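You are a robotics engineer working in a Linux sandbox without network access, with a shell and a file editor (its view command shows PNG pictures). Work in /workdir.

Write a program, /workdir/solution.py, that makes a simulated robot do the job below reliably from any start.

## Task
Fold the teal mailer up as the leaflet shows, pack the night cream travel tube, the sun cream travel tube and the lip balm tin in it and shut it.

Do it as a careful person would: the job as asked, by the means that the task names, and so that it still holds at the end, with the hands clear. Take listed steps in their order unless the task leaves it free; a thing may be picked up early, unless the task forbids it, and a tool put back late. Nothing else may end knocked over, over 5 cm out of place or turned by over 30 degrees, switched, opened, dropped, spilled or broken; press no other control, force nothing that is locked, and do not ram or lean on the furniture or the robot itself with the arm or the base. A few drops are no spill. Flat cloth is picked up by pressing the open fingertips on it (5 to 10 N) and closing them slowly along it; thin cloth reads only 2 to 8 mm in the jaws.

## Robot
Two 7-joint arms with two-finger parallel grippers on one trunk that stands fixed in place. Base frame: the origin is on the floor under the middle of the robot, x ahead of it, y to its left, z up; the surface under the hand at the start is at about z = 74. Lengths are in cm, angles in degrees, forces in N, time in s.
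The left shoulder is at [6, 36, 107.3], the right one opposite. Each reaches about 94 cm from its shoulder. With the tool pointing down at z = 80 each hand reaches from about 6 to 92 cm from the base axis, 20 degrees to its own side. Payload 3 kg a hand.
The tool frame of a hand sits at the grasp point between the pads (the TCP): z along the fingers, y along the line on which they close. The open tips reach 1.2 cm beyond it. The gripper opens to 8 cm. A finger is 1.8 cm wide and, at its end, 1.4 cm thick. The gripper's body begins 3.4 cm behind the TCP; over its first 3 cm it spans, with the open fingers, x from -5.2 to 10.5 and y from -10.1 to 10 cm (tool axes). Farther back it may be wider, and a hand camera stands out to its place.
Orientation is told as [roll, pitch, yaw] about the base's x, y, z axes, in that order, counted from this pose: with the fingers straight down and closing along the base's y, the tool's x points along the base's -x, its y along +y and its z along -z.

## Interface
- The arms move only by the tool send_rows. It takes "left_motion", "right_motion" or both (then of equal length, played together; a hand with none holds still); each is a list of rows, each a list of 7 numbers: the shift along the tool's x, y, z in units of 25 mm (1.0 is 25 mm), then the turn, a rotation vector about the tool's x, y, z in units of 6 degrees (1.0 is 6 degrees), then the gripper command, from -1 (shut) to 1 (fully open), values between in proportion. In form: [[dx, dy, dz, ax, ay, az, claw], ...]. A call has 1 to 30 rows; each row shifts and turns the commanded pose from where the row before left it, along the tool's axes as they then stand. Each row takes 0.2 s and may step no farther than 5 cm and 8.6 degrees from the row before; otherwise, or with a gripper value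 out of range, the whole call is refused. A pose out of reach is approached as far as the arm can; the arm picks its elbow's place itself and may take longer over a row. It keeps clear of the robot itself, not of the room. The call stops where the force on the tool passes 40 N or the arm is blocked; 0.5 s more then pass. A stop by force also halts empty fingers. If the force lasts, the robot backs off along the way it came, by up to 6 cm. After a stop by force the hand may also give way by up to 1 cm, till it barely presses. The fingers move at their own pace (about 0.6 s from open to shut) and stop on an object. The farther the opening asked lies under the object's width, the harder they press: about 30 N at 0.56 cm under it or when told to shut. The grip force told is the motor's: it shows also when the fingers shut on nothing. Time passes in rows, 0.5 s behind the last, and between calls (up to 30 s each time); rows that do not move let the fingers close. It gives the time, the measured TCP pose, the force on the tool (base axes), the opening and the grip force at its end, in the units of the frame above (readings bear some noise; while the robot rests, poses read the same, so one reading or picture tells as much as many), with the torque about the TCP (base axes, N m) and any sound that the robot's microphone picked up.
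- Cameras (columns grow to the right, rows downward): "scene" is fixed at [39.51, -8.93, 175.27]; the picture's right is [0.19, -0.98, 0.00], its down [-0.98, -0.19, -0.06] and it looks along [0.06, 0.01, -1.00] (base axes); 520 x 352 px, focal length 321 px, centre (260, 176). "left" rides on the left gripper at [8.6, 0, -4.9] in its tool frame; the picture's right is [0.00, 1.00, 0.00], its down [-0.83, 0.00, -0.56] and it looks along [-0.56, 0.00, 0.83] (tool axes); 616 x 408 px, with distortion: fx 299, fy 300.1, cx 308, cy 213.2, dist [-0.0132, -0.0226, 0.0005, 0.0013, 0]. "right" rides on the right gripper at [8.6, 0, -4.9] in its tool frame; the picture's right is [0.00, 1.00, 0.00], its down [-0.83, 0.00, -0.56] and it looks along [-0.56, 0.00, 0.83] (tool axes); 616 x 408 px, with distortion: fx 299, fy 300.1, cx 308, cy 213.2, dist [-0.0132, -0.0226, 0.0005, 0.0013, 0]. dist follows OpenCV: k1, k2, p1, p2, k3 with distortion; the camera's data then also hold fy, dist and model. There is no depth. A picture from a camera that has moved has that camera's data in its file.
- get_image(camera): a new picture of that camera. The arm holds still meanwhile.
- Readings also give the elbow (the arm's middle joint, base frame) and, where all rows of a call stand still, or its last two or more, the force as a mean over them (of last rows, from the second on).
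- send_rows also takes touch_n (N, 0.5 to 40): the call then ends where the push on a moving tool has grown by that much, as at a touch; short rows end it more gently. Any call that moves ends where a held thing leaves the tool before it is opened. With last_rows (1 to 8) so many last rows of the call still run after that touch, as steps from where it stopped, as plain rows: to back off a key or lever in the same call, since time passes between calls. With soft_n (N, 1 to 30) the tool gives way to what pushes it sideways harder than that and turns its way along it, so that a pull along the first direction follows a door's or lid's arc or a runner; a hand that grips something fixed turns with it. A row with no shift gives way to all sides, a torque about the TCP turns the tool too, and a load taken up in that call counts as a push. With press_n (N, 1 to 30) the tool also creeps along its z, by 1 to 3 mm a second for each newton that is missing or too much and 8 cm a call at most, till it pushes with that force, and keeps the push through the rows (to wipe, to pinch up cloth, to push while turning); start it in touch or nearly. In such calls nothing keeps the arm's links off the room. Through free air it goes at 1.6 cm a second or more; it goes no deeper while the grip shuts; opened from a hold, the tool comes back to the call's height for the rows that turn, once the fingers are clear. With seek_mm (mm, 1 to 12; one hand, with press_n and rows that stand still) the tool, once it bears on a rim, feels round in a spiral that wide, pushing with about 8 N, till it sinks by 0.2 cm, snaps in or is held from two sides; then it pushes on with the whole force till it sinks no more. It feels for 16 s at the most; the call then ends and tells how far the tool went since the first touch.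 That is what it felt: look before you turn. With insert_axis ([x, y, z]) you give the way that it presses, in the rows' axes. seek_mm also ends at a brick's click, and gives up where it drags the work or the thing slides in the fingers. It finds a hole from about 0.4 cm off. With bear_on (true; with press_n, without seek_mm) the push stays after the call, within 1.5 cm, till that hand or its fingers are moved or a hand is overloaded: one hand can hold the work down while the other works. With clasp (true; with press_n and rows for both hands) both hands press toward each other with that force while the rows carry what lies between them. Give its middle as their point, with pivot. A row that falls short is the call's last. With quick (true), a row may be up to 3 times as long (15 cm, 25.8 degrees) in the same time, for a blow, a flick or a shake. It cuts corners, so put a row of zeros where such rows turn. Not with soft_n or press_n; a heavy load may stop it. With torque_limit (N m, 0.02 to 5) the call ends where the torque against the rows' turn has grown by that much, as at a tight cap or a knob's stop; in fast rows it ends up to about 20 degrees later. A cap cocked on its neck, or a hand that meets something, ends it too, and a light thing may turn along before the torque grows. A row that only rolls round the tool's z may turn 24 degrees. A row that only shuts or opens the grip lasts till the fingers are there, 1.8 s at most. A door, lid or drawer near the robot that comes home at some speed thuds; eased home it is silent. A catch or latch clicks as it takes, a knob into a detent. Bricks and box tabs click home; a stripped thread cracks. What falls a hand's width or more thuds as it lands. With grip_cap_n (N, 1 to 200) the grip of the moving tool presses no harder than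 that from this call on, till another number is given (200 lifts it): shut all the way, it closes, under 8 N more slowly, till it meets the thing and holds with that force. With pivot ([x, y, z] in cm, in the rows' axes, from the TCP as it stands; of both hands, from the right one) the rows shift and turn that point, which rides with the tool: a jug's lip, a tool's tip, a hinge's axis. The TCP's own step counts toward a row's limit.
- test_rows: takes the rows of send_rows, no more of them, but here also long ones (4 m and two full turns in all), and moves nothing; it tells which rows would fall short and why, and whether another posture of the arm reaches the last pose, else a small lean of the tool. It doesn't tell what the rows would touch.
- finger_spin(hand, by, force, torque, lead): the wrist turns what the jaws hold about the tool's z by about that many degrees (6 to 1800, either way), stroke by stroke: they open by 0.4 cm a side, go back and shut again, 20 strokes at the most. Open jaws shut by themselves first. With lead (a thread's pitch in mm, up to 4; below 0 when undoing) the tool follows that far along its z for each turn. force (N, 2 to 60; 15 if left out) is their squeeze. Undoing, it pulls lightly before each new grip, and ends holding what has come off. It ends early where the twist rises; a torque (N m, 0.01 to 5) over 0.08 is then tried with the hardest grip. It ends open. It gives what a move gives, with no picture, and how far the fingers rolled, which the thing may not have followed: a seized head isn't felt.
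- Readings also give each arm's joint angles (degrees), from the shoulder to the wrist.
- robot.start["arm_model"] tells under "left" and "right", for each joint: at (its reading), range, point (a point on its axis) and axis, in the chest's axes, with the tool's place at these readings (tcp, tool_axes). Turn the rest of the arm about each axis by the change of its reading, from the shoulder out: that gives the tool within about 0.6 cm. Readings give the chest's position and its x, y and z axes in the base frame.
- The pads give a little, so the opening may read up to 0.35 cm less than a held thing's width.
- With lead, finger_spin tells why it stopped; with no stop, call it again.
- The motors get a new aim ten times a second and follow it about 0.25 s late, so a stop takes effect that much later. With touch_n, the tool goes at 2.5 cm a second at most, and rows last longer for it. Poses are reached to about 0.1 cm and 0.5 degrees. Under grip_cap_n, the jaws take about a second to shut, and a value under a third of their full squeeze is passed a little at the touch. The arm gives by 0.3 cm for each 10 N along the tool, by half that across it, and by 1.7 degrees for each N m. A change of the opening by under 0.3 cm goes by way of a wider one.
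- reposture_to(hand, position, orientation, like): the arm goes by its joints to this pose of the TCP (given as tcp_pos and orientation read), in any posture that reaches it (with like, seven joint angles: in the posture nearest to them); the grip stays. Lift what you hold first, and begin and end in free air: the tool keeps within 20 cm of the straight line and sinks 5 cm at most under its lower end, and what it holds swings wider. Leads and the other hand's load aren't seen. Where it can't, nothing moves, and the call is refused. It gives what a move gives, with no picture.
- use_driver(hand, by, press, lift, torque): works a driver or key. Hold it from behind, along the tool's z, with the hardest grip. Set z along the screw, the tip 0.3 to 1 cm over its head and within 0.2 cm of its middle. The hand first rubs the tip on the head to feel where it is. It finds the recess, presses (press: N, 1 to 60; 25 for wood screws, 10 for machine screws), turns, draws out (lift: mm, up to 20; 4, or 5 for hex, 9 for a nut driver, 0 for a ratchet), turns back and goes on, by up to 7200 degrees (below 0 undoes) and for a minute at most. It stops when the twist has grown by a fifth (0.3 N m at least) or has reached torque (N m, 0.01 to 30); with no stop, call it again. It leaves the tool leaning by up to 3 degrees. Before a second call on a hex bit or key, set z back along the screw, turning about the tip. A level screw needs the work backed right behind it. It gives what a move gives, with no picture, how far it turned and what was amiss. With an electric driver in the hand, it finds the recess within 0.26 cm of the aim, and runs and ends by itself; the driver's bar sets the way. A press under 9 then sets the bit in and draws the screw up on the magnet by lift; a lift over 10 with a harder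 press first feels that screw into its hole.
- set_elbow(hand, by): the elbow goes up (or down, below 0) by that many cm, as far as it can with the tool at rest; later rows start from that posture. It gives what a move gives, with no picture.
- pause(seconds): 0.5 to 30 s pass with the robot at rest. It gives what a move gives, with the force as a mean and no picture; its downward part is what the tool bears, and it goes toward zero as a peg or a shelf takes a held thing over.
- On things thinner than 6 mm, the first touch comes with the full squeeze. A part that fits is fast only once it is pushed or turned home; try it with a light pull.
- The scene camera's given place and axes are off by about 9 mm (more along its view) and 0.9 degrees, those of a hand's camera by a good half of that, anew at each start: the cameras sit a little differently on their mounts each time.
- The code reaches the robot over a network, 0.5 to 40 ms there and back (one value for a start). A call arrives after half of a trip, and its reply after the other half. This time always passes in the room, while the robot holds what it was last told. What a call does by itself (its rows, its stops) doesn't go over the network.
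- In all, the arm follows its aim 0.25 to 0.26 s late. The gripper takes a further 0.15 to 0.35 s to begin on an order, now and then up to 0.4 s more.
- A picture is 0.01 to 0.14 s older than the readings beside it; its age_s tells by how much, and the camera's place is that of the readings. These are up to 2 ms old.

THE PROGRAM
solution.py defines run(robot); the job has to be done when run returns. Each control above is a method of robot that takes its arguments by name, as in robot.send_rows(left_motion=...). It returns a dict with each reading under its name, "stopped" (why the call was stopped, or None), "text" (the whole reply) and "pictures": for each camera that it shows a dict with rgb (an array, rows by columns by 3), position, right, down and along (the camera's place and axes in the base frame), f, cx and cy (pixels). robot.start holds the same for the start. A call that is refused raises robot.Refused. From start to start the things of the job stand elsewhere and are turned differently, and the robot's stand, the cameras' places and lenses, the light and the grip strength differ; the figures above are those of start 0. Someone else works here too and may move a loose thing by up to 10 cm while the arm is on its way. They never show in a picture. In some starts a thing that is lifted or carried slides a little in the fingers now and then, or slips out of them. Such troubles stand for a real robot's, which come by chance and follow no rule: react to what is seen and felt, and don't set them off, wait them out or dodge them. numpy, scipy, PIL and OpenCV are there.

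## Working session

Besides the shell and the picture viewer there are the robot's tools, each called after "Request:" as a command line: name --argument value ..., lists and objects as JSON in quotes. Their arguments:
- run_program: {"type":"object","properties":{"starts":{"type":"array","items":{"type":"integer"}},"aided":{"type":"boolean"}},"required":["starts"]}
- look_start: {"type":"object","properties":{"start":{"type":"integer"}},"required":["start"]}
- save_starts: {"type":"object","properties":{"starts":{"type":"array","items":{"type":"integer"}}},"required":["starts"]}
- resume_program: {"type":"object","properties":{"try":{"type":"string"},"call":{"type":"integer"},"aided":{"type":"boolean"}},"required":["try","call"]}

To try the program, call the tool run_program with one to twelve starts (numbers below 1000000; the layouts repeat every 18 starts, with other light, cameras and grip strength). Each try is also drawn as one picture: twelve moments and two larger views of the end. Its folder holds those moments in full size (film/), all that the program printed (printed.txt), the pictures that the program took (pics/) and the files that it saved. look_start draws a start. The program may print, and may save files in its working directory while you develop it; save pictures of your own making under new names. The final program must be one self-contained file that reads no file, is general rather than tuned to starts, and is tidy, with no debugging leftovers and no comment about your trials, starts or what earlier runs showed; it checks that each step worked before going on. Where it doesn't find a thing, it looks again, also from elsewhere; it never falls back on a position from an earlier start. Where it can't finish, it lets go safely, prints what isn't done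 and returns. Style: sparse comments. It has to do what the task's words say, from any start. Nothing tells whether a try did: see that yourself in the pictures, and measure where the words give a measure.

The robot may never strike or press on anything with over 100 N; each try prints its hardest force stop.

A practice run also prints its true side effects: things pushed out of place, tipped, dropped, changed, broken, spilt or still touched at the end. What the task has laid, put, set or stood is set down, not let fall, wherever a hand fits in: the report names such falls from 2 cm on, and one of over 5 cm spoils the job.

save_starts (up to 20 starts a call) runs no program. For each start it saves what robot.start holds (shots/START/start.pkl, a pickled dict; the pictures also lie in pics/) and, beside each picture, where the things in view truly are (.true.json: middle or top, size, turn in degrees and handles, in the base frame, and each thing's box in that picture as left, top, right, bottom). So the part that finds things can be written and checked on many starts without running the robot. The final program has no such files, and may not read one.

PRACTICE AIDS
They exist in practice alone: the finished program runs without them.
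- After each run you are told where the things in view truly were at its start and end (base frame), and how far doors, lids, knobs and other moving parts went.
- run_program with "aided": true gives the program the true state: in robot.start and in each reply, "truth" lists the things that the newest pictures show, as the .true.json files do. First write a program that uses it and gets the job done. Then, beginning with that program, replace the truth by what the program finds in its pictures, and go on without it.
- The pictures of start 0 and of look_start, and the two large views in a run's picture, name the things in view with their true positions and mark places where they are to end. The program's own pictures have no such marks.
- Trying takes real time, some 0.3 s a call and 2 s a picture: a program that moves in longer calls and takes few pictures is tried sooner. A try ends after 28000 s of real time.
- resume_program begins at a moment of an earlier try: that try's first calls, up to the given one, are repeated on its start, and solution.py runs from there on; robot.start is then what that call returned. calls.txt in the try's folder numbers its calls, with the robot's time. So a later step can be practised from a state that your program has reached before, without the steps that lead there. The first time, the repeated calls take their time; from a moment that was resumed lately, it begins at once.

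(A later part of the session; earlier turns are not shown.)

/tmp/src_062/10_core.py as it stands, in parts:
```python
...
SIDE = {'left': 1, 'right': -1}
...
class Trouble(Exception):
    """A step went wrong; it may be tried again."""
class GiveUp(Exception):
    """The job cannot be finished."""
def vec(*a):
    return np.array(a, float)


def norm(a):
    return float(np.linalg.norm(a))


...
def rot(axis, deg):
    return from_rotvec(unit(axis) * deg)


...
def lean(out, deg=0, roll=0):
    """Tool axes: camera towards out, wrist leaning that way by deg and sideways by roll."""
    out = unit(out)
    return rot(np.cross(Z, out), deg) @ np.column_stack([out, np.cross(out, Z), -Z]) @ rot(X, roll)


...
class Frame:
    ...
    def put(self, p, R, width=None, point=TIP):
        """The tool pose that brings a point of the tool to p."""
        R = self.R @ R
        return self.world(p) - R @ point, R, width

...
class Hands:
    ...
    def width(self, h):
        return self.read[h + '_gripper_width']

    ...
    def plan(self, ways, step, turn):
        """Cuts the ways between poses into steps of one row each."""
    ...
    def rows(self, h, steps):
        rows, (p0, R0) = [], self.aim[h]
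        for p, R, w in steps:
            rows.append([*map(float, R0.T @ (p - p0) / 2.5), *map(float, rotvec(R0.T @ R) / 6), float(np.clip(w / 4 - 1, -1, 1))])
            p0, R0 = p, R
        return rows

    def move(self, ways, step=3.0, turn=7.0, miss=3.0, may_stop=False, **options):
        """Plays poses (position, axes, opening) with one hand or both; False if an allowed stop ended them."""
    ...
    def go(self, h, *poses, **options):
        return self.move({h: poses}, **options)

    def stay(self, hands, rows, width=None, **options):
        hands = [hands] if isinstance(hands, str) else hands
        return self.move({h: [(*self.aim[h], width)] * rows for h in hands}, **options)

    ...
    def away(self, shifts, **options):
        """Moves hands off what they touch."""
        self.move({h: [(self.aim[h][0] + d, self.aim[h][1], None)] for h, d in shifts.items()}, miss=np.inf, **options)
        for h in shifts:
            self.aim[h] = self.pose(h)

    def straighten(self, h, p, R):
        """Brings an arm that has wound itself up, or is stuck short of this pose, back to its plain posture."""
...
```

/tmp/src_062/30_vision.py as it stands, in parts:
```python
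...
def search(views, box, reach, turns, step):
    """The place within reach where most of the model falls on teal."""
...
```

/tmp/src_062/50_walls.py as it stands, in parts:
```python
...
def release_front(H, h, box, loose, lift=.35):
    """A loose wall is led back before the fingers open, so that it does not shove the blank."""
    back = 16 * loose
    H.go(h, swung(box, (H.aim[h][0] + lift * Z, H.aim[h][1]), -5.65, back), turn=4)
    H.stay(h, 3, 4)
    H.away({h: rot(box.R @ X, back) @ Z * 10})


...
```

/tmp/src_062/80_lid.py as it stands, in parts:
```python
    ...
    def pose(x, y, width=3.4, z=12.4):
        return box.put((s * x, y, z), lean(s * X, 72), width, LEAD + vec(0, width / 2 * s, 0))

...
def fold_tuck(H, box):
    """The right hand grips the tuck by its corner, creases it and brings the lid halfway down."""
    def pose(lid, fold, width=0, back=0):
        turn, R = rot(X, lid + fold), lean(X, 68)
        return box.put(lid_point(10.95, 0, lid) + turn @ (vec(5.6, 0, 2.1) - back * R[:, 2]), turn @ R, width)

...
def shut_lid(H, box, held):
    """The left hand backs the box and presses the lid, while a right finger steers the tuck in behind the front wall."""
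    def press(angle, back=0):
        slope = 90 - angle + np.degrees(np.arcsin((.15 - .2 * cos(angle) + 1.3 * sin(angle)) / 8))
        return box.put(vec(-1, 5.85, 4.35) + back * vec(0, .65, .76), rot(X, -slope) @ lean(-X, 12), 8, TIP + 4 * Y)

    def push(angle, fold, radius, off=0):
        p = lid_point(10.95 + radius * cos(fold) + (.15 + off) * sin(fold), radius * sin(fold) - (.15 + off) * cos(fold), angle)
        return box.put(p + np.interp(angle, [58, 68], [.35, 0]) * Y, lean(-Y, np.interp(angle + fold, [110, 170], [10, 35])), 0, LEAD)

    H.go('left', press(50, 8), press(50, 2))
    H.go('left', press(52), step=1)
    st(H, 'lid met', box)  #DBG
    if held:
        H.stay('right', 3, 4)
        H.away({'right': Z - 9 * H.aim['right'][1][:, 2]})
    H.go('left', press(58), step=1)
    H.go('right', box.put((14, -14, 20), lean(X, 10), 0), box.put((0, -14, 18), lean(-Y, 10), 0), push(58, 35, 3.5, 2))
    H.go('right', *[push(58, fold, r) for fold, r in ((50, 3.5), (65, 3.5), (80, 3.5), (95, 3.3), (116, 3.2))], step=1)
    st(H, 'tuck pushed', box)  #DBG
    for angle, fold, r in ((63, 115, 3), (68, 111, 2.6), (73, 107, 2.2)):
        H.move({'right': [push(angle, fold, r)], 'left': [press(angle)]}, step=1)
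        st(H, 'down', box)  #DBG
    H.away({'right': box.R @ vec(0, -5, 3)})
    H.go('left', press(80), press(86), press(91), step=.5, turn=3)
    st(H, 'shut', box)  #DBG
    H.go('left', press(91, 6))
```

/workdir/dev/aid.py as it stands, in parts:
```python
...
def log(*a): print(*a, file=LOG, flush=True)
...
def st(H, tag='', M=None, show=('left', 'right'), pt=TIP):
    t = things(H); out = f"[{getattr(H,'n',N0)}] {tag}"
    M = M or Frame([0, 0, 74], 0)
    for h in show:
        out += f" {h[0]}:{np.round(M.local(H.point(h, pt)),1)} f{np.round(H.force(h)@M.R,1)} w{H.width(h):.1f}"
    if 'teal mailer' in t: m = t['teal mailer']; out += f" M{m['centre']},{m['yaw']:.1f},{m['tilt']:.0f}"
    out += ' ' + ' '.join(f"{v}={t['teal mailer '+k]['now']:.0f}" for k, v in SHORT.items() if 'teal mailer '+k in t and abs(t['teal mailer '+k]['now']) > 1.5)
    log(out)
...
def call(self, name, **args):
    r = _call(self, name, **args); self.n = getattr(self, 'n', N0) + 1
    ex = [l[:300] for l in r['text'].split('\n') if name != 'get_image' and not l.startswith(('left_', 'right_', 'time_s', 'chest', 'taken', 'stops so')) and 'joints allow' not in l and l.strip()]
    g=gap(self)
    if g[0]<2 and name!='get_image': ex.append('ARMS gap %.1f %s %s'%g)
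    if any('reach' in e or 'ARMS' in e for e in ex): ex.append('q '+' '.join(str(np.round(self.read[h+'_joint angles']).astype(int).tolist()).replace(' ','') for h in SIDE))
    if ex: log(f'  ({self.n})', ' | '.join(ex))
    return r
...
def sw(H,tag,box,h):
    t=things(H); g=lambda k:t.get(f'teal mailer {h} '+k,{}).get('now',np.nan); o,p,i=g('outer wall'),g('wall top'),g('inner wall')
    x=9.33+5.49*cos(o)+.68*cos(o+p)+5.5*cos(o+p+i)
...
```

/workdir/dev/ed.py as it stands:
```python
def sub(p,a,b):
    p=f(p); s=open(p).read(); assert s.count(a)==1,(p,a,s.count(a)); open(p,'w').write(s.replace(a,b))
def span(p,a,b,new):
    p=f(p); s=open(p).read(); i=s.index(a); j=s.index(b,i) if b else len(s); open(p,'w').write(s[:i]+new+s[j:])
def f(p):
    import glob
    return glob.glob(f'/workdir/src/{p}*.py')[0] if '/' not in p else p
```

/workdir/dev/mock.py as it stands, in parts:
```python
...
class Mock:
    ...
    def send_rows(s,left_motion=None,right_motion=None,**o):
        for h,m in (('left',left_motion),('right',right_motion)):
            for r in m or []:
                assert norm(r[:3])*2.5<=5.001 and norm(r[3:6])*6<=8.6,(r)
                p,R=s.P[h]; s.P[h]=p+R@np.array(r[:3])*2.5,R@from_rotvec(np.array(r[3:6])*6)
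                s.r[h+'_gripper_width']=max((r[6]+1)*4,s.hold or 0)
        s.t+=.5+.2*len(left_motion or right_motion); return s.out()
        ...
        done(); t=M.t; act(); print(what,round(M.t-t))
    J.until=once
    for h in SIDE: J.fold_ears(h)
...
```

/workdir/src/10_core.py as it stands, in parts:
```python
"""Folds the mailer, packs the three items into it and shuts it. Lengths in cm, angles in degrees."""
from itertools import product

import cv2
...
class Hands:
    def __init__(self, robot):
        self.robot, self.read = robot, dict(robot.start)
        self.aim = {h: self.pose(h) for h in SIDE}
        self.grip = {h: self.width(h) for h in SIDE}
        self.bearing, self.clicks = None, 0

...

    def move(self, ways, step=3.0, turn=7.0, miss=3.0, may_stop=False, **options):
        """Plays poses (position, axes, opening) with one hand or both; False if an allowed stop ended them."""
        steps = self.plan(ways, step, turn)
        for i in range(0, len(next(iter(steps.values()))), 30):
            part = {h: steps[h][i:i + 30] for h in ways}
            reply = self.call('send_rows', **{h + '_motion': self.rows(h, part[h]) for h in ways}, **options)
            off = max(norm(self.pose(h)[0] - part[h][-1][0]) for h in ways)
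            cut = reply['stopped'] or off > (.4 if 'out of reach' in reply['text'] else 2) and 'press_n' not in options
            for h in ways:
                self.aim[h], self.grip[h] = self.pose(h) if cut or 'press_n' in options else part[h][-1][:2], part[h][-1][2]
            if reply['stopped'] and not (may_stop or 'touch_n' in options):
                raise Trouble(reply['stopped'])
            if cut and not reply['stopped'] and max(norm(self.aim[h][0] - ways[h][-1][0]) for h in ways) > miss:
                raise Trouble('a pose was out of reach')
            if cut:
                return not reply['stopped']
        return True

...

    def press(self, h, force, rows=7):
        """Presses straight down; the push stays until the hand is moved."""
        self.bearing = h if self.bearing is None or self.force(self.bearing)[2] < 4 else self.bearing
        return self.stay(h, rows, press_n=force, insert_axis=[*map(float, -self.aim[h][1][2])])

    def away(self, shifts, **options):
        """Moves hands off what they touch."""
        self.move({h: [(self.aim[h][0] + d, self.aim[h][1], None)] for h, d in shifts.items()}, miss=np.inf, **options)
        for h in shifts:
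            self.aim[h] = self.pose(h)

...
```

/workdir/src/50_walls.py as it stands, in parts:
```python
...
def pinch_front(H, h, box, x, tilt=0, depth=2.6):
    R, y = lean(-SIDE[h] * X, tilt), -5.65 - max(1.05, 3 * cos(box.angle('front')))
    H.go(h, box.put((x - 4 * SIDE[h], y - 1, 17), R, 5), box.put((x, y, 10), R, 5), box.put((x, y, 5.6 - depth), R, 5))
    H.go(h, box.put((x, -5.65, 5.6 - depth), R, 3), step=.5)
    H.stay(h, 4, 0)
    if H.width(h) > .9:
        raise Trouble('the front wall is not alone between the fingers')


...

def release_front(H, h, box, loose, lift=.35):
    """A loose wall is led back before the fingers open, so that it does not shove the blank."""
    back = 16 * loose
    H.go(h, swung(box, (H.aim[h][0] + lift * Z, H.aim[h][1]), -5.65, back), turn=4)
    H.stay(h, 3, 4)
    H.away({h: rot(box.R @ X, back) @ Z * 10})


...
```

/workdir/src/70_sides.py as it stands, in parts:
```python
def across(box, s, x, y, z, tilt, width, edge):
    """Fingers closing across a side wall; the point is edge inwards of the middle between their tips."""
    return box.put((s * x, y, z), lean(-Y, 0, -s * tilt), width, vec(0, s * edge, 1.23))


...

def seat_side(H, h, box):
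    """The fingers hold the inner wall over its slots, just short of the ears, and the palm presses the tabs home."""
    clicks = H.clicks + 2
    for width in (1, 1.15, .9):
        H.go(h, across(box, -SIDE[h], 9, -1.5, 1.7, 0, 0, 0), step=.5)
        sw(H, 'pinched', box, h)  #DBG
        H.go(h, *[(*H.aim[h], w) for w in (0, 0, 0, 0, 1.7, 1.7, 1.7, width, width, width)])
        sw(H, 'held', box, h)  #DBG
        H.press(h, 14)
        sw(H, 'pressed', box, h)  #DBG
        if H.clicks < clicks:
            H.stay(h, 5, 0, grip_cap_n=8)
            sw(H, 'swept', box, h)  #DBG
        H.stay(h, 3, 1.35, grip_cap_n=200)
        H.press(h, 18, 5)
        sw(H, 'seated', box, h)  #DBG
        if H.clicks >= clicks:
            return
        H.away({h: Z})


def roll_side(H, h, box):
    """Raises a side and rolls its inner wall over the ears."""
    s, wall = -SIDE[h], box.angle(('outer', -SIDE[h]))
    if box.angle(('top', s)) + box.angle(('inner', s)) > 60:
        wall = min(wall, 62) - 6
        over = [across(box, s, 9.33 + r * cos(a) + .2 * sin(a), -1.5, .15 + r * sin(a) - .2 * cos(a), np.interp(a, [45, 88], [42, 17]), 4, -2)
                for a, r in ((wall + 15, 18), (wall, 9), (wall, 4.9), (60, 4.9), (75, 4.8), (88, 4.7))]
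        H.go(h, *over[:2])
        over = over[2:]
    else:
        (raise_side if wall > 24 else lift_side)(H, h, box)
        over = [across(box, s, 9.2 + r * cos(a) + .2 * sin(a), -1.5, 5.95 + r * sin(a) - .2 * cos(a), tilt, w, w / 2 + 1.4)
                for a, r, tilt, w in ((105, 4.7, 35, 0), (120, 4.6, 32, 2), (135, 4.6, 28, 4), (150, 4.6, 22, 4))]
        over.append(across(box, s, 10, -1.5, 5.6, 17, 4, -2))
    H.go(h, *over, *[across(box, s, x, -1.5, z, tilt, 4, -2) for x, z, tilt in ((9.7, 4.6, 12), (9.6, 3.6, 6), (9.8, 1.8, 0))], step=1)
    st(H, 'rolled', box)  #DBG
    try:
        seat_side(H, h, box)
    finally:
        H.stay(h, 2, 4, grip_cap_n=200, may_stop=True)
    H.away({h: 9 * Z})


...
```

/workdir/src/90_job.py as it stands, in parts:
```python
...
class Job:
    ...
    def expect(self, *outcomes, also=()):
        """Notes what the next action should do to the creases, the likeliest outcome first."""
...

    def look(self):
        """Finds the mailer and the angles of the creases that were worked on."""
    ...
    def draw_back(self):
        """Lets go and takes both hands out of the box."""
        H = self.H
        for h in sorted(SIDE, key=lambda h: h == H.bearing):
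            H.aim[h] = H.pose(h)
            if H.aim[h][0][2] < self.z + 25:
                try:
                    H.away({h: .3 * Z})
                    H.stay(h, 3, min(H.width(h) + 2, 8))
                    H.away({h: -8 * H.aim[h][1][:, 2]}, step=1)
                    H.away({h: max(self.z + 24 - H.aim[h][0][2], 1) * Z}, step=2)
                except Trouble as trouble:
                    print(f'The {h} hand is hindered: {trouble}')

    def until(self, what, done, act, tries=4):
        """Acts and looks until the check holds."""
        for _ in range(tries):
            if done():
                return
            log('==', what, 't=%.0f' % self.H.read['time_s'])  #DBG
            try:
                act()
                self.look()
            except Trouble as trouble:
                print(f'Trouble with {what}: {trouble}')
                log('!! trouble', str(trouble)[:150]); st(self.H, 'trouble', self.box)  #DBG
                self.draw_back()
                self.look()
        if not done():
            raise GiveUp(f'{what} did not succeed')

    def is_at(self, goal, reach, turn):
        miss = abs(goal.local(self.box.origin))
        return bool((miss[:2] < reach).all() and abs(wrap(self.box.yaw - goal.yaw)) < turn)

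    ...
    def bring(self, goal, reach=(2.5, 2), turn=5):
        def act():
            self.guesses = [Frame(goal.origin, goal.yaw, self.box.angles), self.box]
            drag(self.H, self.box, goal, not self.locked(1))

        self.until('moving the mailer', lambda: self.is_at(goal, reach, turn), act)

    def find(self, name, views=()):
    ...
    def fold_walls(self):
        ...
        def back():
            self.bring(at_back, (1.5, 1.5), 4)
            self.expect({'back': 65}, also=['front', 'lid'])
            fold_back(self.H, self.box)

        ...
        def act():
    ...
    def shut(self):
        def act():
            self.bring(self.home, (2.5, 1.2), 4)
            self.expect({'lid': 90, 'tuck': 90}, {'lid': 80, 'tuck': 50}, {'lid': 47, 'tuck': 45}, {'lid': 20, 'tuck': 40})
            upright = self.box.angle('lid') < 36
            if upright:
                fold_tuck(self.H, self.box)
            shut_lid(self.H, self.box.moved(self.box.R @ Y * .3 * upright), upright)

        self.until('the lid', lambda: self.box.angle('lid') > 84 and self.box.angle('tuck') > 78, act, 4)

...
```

```bash
cd /workdir; python3 - <<'E'
exec(open('dev/ed.py').read())
sub('10',"from itertools import product\n","import re\nfrom itertools import product\n")
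sub('10',"self.bearing, self.clicks = None, 0","self.loads, self.clicks = {}, 0")
span('10',"    def move(self","    def go(",'''    def move(self, ways, step=3.0, turn=7.0, miss=3.0, may_stop=False, jolts=2, **options):
        """Plays poses (position, axes, opening) with one hand or both; False if an allowed stop ended them."""
        steps = self.plan(ways, step, turn)
        self.loads = {h: load for h, load in self.loads.items() if h not in ways}
        for i in range(0, len(next(iter(steps.values()))), 30):
            part = {h: steps[h][i:i + 30] for h in ways}
            reply = self.call('send_rows', **{h + '_motion': self.rows(h, part[h]) for h in ways}, **options)
            off = max(norm(self.pose(h)[0] - part[h][-1][0]) for h in ways)
            cut = reply['stopped'] or off > (.4 if 'out of reach' in reply['text'] else 2) and 'press_n' not in options
            for h in ways:
                self.aim[h], self.grip[h] = self.pose(h) if cut or 'press_n' in options else part[h][-1][:2], part[h][-1][2]
            jolt = re.search(r'row (\\d+) \\((\\w+) hand\\): the force on the tool passed', reply['stopped'] or '')
            if jolts and jolt and jolt[2] in self.loads:
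                self.aim[jolt[2]] = self.pose(jolt[2])
                self.press(jolt[2], self.loads[jolt[2]])
                rest = {h: steps[h][i + min(int(jolt[1]), len(part[h])) - 1:] for h in ways}
                return self.move(rest, step, turn, miss, may_stop, jolts - 1, **options)
            if reply['stopped'] and not (may_stop or 'touch_n' in options):
                raise Trouble(reply['stopped'])
            if cut and not reply['stopped'] and max(norm(self.aim[h][0] - ways[h][-1][0]) for h in ways) > miss:
                raise Trouble('a pose was out of reach')
            if cut:
                return not reply['stopped']
        return True

''')
span('10',"    def press(self","    def away(",'''    def press(self, h, force, rows=7, **options):
        """Presses straight down; the push stays until the hand is moved, and is renewed if a jolt ends it."""
        self.stay(h, rows, press_n=force, insert_axis=[*map(float, -self.aim[h][1][2])], **options)
        self.loads[h] = force

''')
sub('90',"key=lambda h: h == H.bearing","key=lambda h: h in list(H.loads)[:1]")
span('70',"def seat_side","def roll_side",'''def seat_side(H, h, box):
    """The fingers hold the inner wall over its slots, barely squeezing, and the palm presses the tabs home."""
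    s, clicks = -SIDE[h], H.clicks + 2
    H.go(h, *[across(box, s, 9.85, -1.5, 1.8, 0, width, -width / 2) for width in (3.2, 2.4)], step=.2)
    for widths, squeeze in (((0,), 2.5), ((1.7, .9), 200), ((1.7, 1), 200), ((0,), 1.5), ((1.7, .85), 200)):
        H.go(h, across(box, s, 9.05, -1.5, 1.75, 0, 1.6, 0), step=.25, may_stop=True)
        H.stay(h, 3, 0, grip_cap_n=7.5, may_stop=True)
        sw(H, 'closed', box, h)  #DBG
        H.stay(h, 3, 0, grip_cap_n=200, may_stop=True)
        sw(H, 'pinched', box, h)  #DBG
        H.go(h, *[(*H.aim[h], width) for width in widths for _ in range(2)], grip_cap_n=squeeze, may_stop=True)
        sw(H, 'held', box, h)  #DBG
        H.press(h, 14, may_stop=True)
        sw(H, 'pressed', box, h)  #DBG
        H.stay(h, 2, 1.35, grip_cap_n=200, may_stop=True)
        H.press(h, 18, 5, may_stop=True)
        sw(H, 'seated', box, h)  #DBG
        if H.clicks >= clicks:
            return
        H.away({h: Z})


''')
sub('50',"def release_front(H, h, box, loose, lift=.35):","def release_front(H, h, box, loose, lift=.5):")
sub('50',"    H.stay(h, 3, 4)\n    H.away({h: rot(","    st(H, 'led', box, [h])  #DBG\n    H.stay(h, 3, 4)\n    st(H, 'let go', box, [h])  #DBG\n    H.away({h: rot(")
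sub('50',"    if H.width(h) > .9:\n","    if not .08 < H.width(h) < .9:\n")
span('90',"    def until(","    def is_at",'''    def attempt(self, what, act):
        log('==', what, 't=%.0f' % self.H.read['time_s'])  #DBG
        try:
            act()
            self.look()
        except Trouble as trouble:
            print(f'Trouble with {what}: {trouble}')
            log('!! trouble', str(trouble)[:70]); st(self.H, 'trouble', self.box)  #DBG
            self.draw_back()
            self.look()

    def until(self, what, done, act, tries=4):
        """Acts and looks until the check holds."""
        for _ in range(tries):
            if done():
                return
            self.attempt(what, act)
        if not done():
            raise GiveUp(f'{what} did not succeed')

''')
sub('90',"""        self.until('moving the mailer', lambda: self.is_at(goal, reach, turn), act)
""","""        for slack in (1, 1.2, 1.6, 2):
            if self.is_at(goal, slack * vec(*reach), slack * turn):
                return
            self.attempt('moving the mailer', act)
        raise Trouble('the mailer could not be moved into place')
""")
sub('90',"self.bring(at_back, (1.5, 1.5), 4)","self.bring(at_back, (1.5, 1.9), 4)")
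span('90',"            self.bring(self.home, (2.5, 1.2), 4)","        self.until('the lid'",'''            if self.box.angle('lid') < 12:
                self.bring(self.home, (2.5, 1.5), 4)
            self.expect({'lid': 90, 'tuck': 90}, {'lid': 80, 'tuck': 50}, {'lid': 47, 'tuck': 45}, {'lid': 20, 'tuck': 40})
            upright = self.box.angle('lid') < 36
            if upright:
                fold_tuck(self.H, self.box)
            shut_lid(self.H, self.box, upright)

''')
sub('80',"vec(-1, 5.85, 4.35)","vec(-.7, 5.7, 4.35)")
sub('80',"return box.put(p + np.interp(angle, [58, 68], [.35, 0]) * Y,","return box.put(p + vec(-1.3, np.interp(angle, [58, 68], [.3, 0]), 0),")
span('80',"    H.go('left', press(58), step=1)","        H.move({'right'",'''    H.go('left', press(55), step=1)
    aside = box.origin + vec(-6, -26, 30), lean(-Y)
    H.go('right', (*aside, 0), miss=np.inf)
    H.straighten('right', *aside)
    H.go('right', box.put((12, -14, 21), lean(-Y, 10), 0), box.put((-1, -12, 18), lean(-Y, 10), 0), push(55, 35, 3.9, 2))
    st(H, 'at tuck', box)  #DBG
    H.go('right', *[push(55, fold, r) for fold, r in ((50, 3.8), (65, 3.65), (80, 3.5), (95, 3.35), (116, 3.2))], step=1)
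    st(H, 'tuck pushed', box)  #DBG
    for angle, fold, r in ((59, 116, 3.1), (63, 115, 3), (68, 111, 2.6), (73, 107, 2.2)):
''')
sub('dev/aid.py',"w{H.width(h):.1f}\"","w{H.width(h):.2f}\"")
E
sed -i 's/J.until=once/J.until=once; J.bring=lambda *a:None/; s/max((r\[6\]+1)\*4,s.hold or 0)/max((r[6]+1)*4,s.hold or .3)/' dev/mock.py; python3 dev/mock.py | tail -1; sed -n '/^def shut_lid/,$p' src/80_lid.py | tail -26; dev/b
```

```text
the lid 36

    def push(angle, fold, radius, off=0):
        p = lid_point(10.95 + radius * cos(fold) + (.15 + off) * sin(fold), radius * sin(fold) - (.15 + off) * cos(fold), angle)
        return box.put(p + vec(-1.3, np.interp(angle, [58, 68], [.3, 0]), 0), lean(-Y, np.interp(angle + fold, [110, 170], [10, 35])), 0, LEAD)

    H.go('left', press(50, 8), press(50, 2))
    H.go('left', press(52), step=1)
    st(H, 'lid met', box)  #DBG
    if held:
        H.stay('right', 3, 4)
        H.away({'right': Z - 9 * H.aim['right'][1][:, 2]})
    H.go('left', press(55), step=1)
    aside = box.origin + vec(-6, -26, 30), lean(-Y)
    H.go('right', (*aside, 0), miss=np.inf)
    H.straighten('right', *aside)
    H.go('right', box.put((12, -14, 21), lean(-Y, 10), 0), box.put((-1, -12, 18), lean(-Y, 10), 0), push(55, 35, 3.9, 2))
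    st(H, 'at tuck', box)  #DBG
    H.go('right', *[push(55, fold, r) for fold, r in ((50, 3.8), (65, 3.65), (80, 3.5), (95, 3.35), (116, 3.2))], step=1)
    st(H, 'tuck pushed', box)  #DBG
    for angle, fold, r in ((59, 116, 3.1), (63, 115, 3), (68, 111, 2.6), (73, 107, 2.2)):
        H.move({'right': [push(angle, fold, r)], 'left': [press(angle)]}, step=1)
        st(H, 'down', box)  #DBG
    H.away({'right': box.R @ vec(0, -5, 3)})
    H.go('left', press(80), press(86), press(91), step=.5, turn=3)
    st(H, 'shut', box)  #DBG
    H.go('left', press(91, 6))
```

```bash
cd /workdir && dev/b && wc -l solution.py src/*.py && cat dev/t.py && cat dev/aid.py | head -80
```

```text
  1494 solution.py
   234 src/10_core.py
    39 src/20_model.py
   191 src/30_vision.py
   105 src/35_things.py
    93 src/40_slide.py
   106 src/50_walls.py
    22 src/60_ears.py
    96 src/70_sides.py
    52 src/75_pack.py
    72 src/80_lid.py
   400 src/90_job.py
  2904 total
_until=Job.until
Job.until=lambda s,w,d,a,tries=2:_until(s,w,d,a,tries if 'push' in w or 'clear' in w else 3)
# ---- development aids
np.set_printoptions(precision=2, suppress=True, linewidth=200)
N0 = 0; Hands.n = 0
LOG = open('log.txt', 'w')
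def log(*a): print(*a, file=LOG, flush=True)
SHORT = {'front wall':'F','back wall':'B','lid':'L','tuck flap':'T','left front ear':'lfe','right front ear':'rfe','left back ear':'lbe','right back ear':'rbe',
 'left outer wall':'lo','left wall top':'lt','left inner wall':'li','right outer wall':'ro','right wall top':'rt','right inner wall':'ri','left lid wing':'lw','right lid wing':'rw'}
def things(H):
    t = H.read.get('truth') or []
    if isinstance(t, dict): t = t.get('things', t)
    return {x['name']: x for x in t}
def true_box(H):
    m = things(H)['teal mailer']; return Frame([*m['centre'][:2], 74.0], m['yaw'])
def st(H, tag='', M=None, show=('left', 'right'), pt=TIP):
    t = things(H); out = f"[{getattr(H,'n',N0)}] {tag}"
    M = M or Frame([0, 0, 74], 0)
    for h in show:
        out += f" {h[0]}:{np.round(M.local(H.point(h, pt)),1)} f{np.round(H.force(h)@M.R,1)} w{H.width(h):.2f}"
    if 'teal mailer' in t: m = t['teal mailer']; out += f" M{m['centre']},{m['yaw']:.1f},{m['tilt']:.0f}"
    out += ' ' + ' '.join(f"{v}={t['teal mailer '+k]['now']:.0f}" for k, v in SHORT.items() if 'teal mailer '+k in t and abs(t['teal mailer '+k]['now']) > 1.5)
    log(out)
ARM={'left': {'at': [6.18, -19.6, 7.76, 139.62, 3.01, 59.86, 12.01], 'point': [[6.0, 36.0, 0.0], [6.0, 36.0, 0.0], [-4.54, 37.14, 29.77], [3.0, 35.21, 32.51], [39.43, 27.03, 20.35], [39.43, 27.03, 20.35], [48.04, 25.2, 9.65]], 'axis': [[0.0, 0.0, -1.0], [0.1077, 0.9942, 0.0], [0.3336, -0.0361, -0.942], [0.2331, 0.9714, 0.0453], [-0.8459, 0.1796, 0.5023], [0.2076, 0.9782, -0.0001], [0.0002, 0.0, 1.0]]}, 'right': {'at': [7.69, -3.58, 4.97, 124.08, 0.36, 59.49, 12.44], 'point': [[6.0, -36.0, 0.0], [6.0, -36.0, 0.0], [4.04, -36.26, 31.54], [12.08, -34.46, 32.05], [48.46, -26.36, 19.66], [48.46, -26.36, 19.66], [57.05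, -24.46, 8.96]], 'axis': [[0.0, 0.0, 1.0], [-0.1338, 0.991, 0.0], [-0.0619, -0.0084, 0.9981], [-0.219, 0.9757, -0.0054], [0.8412, 0.186, -0.5078], [-0.2159, 0.9764, 0.0], [-0.0001, 0.0, -1.0]]}}
def spheres(H,h):
    m=ARM[h]; q=np.array(H.read[h+'_joint angles'])-m['at']; R=np.eye(3); t=np.zeros(3); P=[];A=[]
    for a,p,d in zip(np.array(m['axis']),np.array(m['point']),q):
        P.append(R@p+t+[0,0,107.3]); A.append(R@a); T=rot(a,d); R,t=R@T,t+R@(p-T@p)
    w=P[5]; inn=-SIDE[h]*A[5]; back=unit(P[3]-w); p,Rt=H.pose(h); up=-Rt[:,2]; f=p+10*up
    S=[('l5',w+7.2*inn,5.8),('l6',w-1*inn,5.2),('l6',f+10.7*up+1*up,4.8),('l6',f+14.5*up,4.5),('l7',f+4*up,4.6),('elb',P[3],7.5)]
    S+=[('fin',w+9*inn+k*back,3) for k in(6,10,14)]+[('fore',w+k*back+(3 if k<20 else 0)*inn,5.5) for k in(18,24,30)]
    S+=[('body',p+Rt@[0,y,z],2.6) for y in(-7.8,-4,0,4,7.8) for z in(-5.8,-8)]+[('blk',p+Rt@[-3.6,0,-6.5],2),('cam',p+Rt@[8.7,0,-5.6],2.3),('cam',p+Rt@[5,0,-9],1.5)]
    S+=[('fing',p+Rt@[0,s*(H.width(h)/2+.7),z],.9) for s in(1,-1) for z in(.4,-1,-2.5)]
    return S
def gap(H):
    return min((norm(a[1]-b[1])-a[2]-b[2],a[0],b[0]) for a in spheres(H,'left') for b in spheres(H,'right'))
_call = Hands.call
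def call(self, name, **args):
    r = _call(self, name, **args); self.n = getattr(self, 'n', N0) + 1
    ex = [l[:300] for l in r['text'].split('\n') if name != 'get_image' and not l.startswith(('left_', 'right_', 'time_s', 'chest', 'taken', 'stops so')) and 'joints allow' not in l and l.strip()]
    g=gap(self)
    if g[0]<2 and name!='get_image': ex.append('ARMS gap %.1f %s %s'%g)
    if any('reach' in e or 'ARMS' in e for e in ex): ex.append('q '+' '.join(str(np.round(self.read[h+'_joint angles']).astype(int).tolist()).replace(' ','') for h in SIDE))
    if ex: log(f'  ({self.n})', ' | '.join(ex))
    return r
Hands.call = call
def sw(H,tag,box,h):
    t=things(H); g=lambda k:t.get(f'teal mailer {h} '+k,{}).get('now',np.nan); o,p,i=g('outer wall'),g('wall top'),g('inner wall')
    x=9.33+5.49*cos(o)+.68*cos(o+p)+5.5*cos(o+p+i)
    log(f"[{H.n}] seat:{tag} tip{box.local(H.point(h)).round(2)} f{(H.force(h)@box.R).round(1)} w{H.width(h):.2f} g{H.read[h+'_gripper_force']:.1f} o{o} t{p} i{i} x={x:.2f}")
```

```bash
cd /workdir && cat src/10_core.py src/20_model.py
```

```text
"""Folds the mailer, packs the three items into it and shuts it. Lengths in cm, angles in degrees."""
import re
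from itertools import product

import cv2
import numpy as np
from scipy.ndimage import map_coordinates
from scipy.optimize import nnls
from scipy.spatial.transform import Rotation
from scipy.stats import siegelslopes

X, Y, Z = np.eye(3)
DOWN = np.diag([-1.0, 1.0, -1.0])
SIDE = {'left': 1, 'right': -1}
OTHER = {'left': 'right', 'right': 'left'}

# Points of the finger ends in the tool frame; the camera is on the side of TRAIL.
TIP = np.array([0, 0, 1.23])
LEAD = np.array([-0.88, 0, 1.23])
TRAIL = np.array([0.88, 0, 1.23])
CAMERA_AT = np.array([8.6, 0, -4.9])
CAMERA_AXES = np.array([[0, -.827, -.562], [1, 0, 0], [0, -.562, .827]])


class Trouble(Exception):
    """A step went wrong; it may be tried again."""


class GiveUp(Exception):
    """The job cannot be finished."""


def vec(*a):
    return np.array(a, float)


def norm(a):
    return float(np.linalg.norm(a))


def unit(a):
    return np.asarray(a, float) / norm(a)


def cos(a):
    return np.cos(np.radians(a))


def sin(a):
    return np.sin(np.radians(a))


def wrap(a):
    return (a + 180) % 360 - 180


def heading(d):
    return float(np.degrees(np.arctan2(d[1], d[0])))


def level(a):
    return vec(cos(a), sin(a), 0)


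def from_rotvec(v):
    return cv2.Rodrigues(np.radians(np.asarray(v, float)))[0]


def rot(axis, deg):
    return from_rotvec(unit(axis) * deg)


def rotvec(R):
    return np.degrees(Rotation.from_matrix(R).as_rotvec())


def lean(out, deg=0, roll=0):
    """Tool axes: camera towards out, wrist leaning that way by deg and sideways by roll."""
    out = unit(out)
    return rot(np.cross(Z, out), deg) @ np.column_stack([out, np.cross(out, Z), -Z]) @ rot(X, roll)


def split(R, hand):
    """A tool orientation as its yaw, within the range of that wrist, and its tilt."""
    axis = np.cross(Z, -R[:, 2])
    tilt = np.zeros(3) if norm(axis) < 1e-9 else unit(axis) * np.degrees(np.arctan2(norm(axis), -R[2, 2]))
    middle = -76 * SIDE[hand]
    return np.r_[middle + wrap(heading(-from_rotvec(-tilt) @ R[:, 0]) - middle), tilt]


def join(q):
    return from_rotvec(q[1:]) @ rot(Z, q[0]) @ DOWN


def eased(p, R, width):
    """Poses that come down on this one ever more slowly."""
    return [(p + z * Z, R, width) for z in (2.6, 1.2, .45, .1, 0)]


class Frame:
    """A level frame; that of the mailer also holds the angles of its creases."""

    def __init__(self, origin, yaw, angles=None):
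        self.origin, self.yaw, self.R = np.array(origin, float), float(wrap(yaw)), rot(Z, yaw)
        self.angles = angles or {}

    def world(self, p):
        return self.origin + np.asarray(p, float) @ self.R.T

    def local(self, p):
        return (np.asarray(p, float) - self.origin) @ self.R

    def put(self, p, R, width=None, point=TIP):
        """The tool pose that brings a point of the tool to p."""
        R = self.R @ R
        return self.world(p) - R @ point, R, width

    def turned(self, about, deg):
        return Frame(about + rot(Z, deg) @ (self.origin - about), self.yaw + deg, self.angles)

    def angle(self, name):
        return self.angles.get(name, 0)

    def moved(self, shift):
        return Frame(self.origin + shift, self.yaw, self.angles)

    def bent(self, angles):
        return Frame(self.origin, self.yaw, {**self.angles, **angles})


class Hands:
    def __init__(self, robot):
        self.robot, self.read = robot, dict(robot.start)
        self.aim = {h: self.pose(h) for h in SIDE}
        self.grip = {h: self.width(h) for h in SIDE}
        self.loads, self.clicks = {}, 0

    def pose(self, h):
        R = Rotation.from_euler('xyz', self.read[h + '_orientation'], degrees=True).as_matrix()
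        return vec(*self.read[h + '_tcp_pos']), R @ DOWN

    def point(self, h, point=TIP):
        p, R = self.pose(h)
        return p + R @ point

    def force(self, h):
        return vec(*self.read[h + '_ft_force'])

    def width(self, h):
        return self.read[h + '_gripper_width']

    def call(self, name, **args):
        try:
            reply = getattr(self.robot, name)(**args)
        except self.robot.Refused as refusal:
            raise Trouble(str(refusal))
        self.read.update(reply)
        self.clicks += reply['text'].count('click')
        return reply

    def plan(self, ways, step, turn):
        """Cuts the ways between poses into steps of one row each."""
        now = {h: (self.aim[h][0], split(self.aim[h][1], h), self.grip[h]) for h in ways}
        steps = {h: [] for h in ways}
        for goals in zip(*ways.values()):
            new = {h: (np.array(p, float), split(R, h), now[h][2] if w is None else w) for h, (p, R, w) in zip(ways, goals)}
            n = max(max(norm(new[h][0] - now[h][0]) / step, norm(new[h][1] - now[h][1]) / turn) for h in ways)
            n = max(1, int(np.ceil(n - 1e-6)))
            for h in ways:
                (p0, q0, _), (p1, q1, w) = now[h], new[h]
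                steps[h] += [(p0 + (p1 - p0) * t, join(q0 + (q1 - q0) * t), w) for t in np.arange(1, n + 1) / n]
            now = new
        return steps

    def rows(self, h, steps):
        rows, (p0, R0) = [], self.aim[h]
        for p, R, w in steps:
            rows.append([*map(float, R0.T @ (p - p0) / 2.5), *map(float, rotvec(R0.T @ R) / 6), float(np.clip(w / 4 - 1, -1, 1))])
            p0, R0 = p, R
        return rows

    def move(self, ways, step=3.0, turn=7.0, miss=3.0, may_stop=False, jolts=2, **options):
        """Plays poses (position, axes, opening) with one hand or both; False if an allowed stop ended them."""
        steps = self.plan(ways, step, turn)
        self.loads = {h: load for h, load in self.loads.items() if h not in ways}
        for i in range(0, len(next(iter(steps.values()))), 30):
            part = {h: steps[h][i:i + 30] for h in ways}
            reply = self.call('send_rows', **{h + '_motion': self.rows(h, part[h]) for h in ways}, **options)
            off = max(norm(self.pose(h)[0] - part[h][-1][0]) for h in ways)
            cut = reply['stopped'] or off > (.4 if 'out of reach' in reply['text'] else 2) and 'press_n' not in options
            for h in ways:
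                self.aim[h], self.grip[h] = self.pose(h) if cut or 'press_n' in options else part[h][-1][:2], part[h][-1][2]
            jolt = re.search(r'row (\d+) \((\w+) hand\): the force on the tool passed', reply['stopped'] or '')
            if jolts and jolt and jolt[2] in self.loads:
                self.aim[jolt[2]] = self.pose(jolt[2])
                self.press(jolt[2], self.loads[jolt[2]])
                rest = {h: steps[h][i + min(int(jolt[1]), len(part[h])) - 1:] for h in ways}
                return self.move(rest, step, turn, miss, may_stop, jolts - 1, **options)
            if reply['stopped'] and not (may_stop or 'touch_n' in options):
                raise Trouble(reply['stopped'])
            if cut and not reply['stopped'] and max(norm(self.aim[h][0] - ways[h][-1][0]) for h in ways) > miss:
                raise Trouble('a pose was out of reach')
            if cut:
                return not reply['stopped']
        return True

    def go(self, h, *poses, **options):
        return self.move({h: poses}, **options)

    def stay(self, hands, rows, width=None, **options):
        hands = [hands] if isinstance(hands, str) else hands
        return self.move({h: [(*self.aim[h], width)] * rows for h in hands}, **options)

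    def press(self, h, force, rows=7, **options):
        """Presses straight down; the push stays until the hand is moved, and is renewed if a jolt ends it."""
        self.stay(h, rows, press_n=force, insert_axis=[*map(float, -self.aim[h][1][2])], **options)
        self.loads[h] = force

    def away(self, shifts, **options):
        """Moves hands off what they touch."""
        self.move({h: [(self.aim[h][0] + d, self.aim[h][1], None)] for h, d in shifts.items()}, miss=np.inf, **options)
        for h in shifts:
            self.aim[h] = self.pose(h)

    def straighten(self, h, p, R):
        """Brings an arm that has wound itself up, or is stuck short of this pose, back to its plain posture."""
        plain = vec(20, -5, -7, 129, 0, 56, -76)
        if norm(self.pose(h)[0] - self.aim[h][0]) > .35 or norm(rotvec(self.pose(h)[1].T @ self.aim[h][1])) > 1.5:
            log('   resync', h, self.pose(h)[0] - self.aim[h][0], rotvec(self.pose(h)[1].T @ self.aim[h][1]))  #DBG
            self.aim[h] = self.pose(h)
        if norm(self.pose(h)[0] - p) > 3 or max(abs(self.read[h + '_joint angles'] - plain)[[0, 2, 4]]) > 40:
            orientation = Rotation.from_matrix(R @ DOWN).as_euler('xyz', degrees=True)
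            self.call('reposture_to', hand=h, position=p.tolist(), orientation=orientation.tolist(), like=plain.tolist())
            self.aim[h] = self.pose(h)


def mirrored(half):
    return half + [(-x, y) for x, y in half[::-1]]


def side_panels(s):
    def part(parent, hinge, outline):
        return parent, (s * hinge, 0), s * X, [(s * x, y) for x, y in outline]

    ear = [(9, 5.9), (14.2, 5.9), (14.2, 9.2), (11.9, 10.8), (9, 10.9)]
    return {('front ear', s): part('front', 9, [(x, -y) for x, y in ear]),
            ('back ear', s): part('back', 9, ear),
            ('outer', s): part('base', 9.33, [(9.33, -5.8), (14.82, -5.8), (14.82, 5.8), (9.33, 5.8)]),
            ('top', s): part(('outer', s), 14.82, [(14.82, -5.4), (15.5, -5.4), (15.5, 5.4), (14.82, 5.4)]),
            ('inner', s): part(('top', s), 15.5, [(15.5, -5.3), (20.8, -5.05), (20.8, 5.05), (15.5, 5.3)]),
            ('wing', s): part('lid', 8.2, [(8.2, 11.2), (10.3, 12.3), (11.65, 13.9), (12.75, 15.9), (12.75, 19.8), (8.2, 21.5)])}


# The flat blank: x to the right, y towards the lid. Each panel: parent, point on its crease, way out from it, outline.
PANELS = {
    'base': (None, None, None, mirrored([(9.33, -5.65), (9.33, 5.65)])),
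    'front': ('base', (0, -5.65), -Y, mirrored([(.01, -10), (.8, -10.35), (1.1, -11.1), (9, -11.1), (9, -5.65)])),
    'back': ('base', (0, 5.65), Y, mirrored([(9, 5.65), (9, 11.15)])),
    'lid': ('back', (0, 11.15), Y, mirrored([(8.2, 11.15), (8.2, 22.1)])),
    'tuck': ('lid', (0, 22.1), Y, mirrored([(7.7, 22.1), (7.7, 25.4), (7.05, 26.35), (6.1, 27)])),
    **side_panels(1), **side_panels(-1)}


def folded(angles):
    """For each panel, the turn and shift that take it from the flat blank to its folded place."""
    places = {}
    for name, (parent, crease, out, _) in PANELS.items():
        R, t = places.get(parent, (np.eye(3), np.zeros(3)))
        if angles.get(name):
            c, turn = vec(*crease, .15), from_rotvec((out[1] * angles[name], -out[0] * angles[name], 0))
            R, t = R @ turn, t + R @ (c - turn @ c)
        places[name] = R, t
    return places
```

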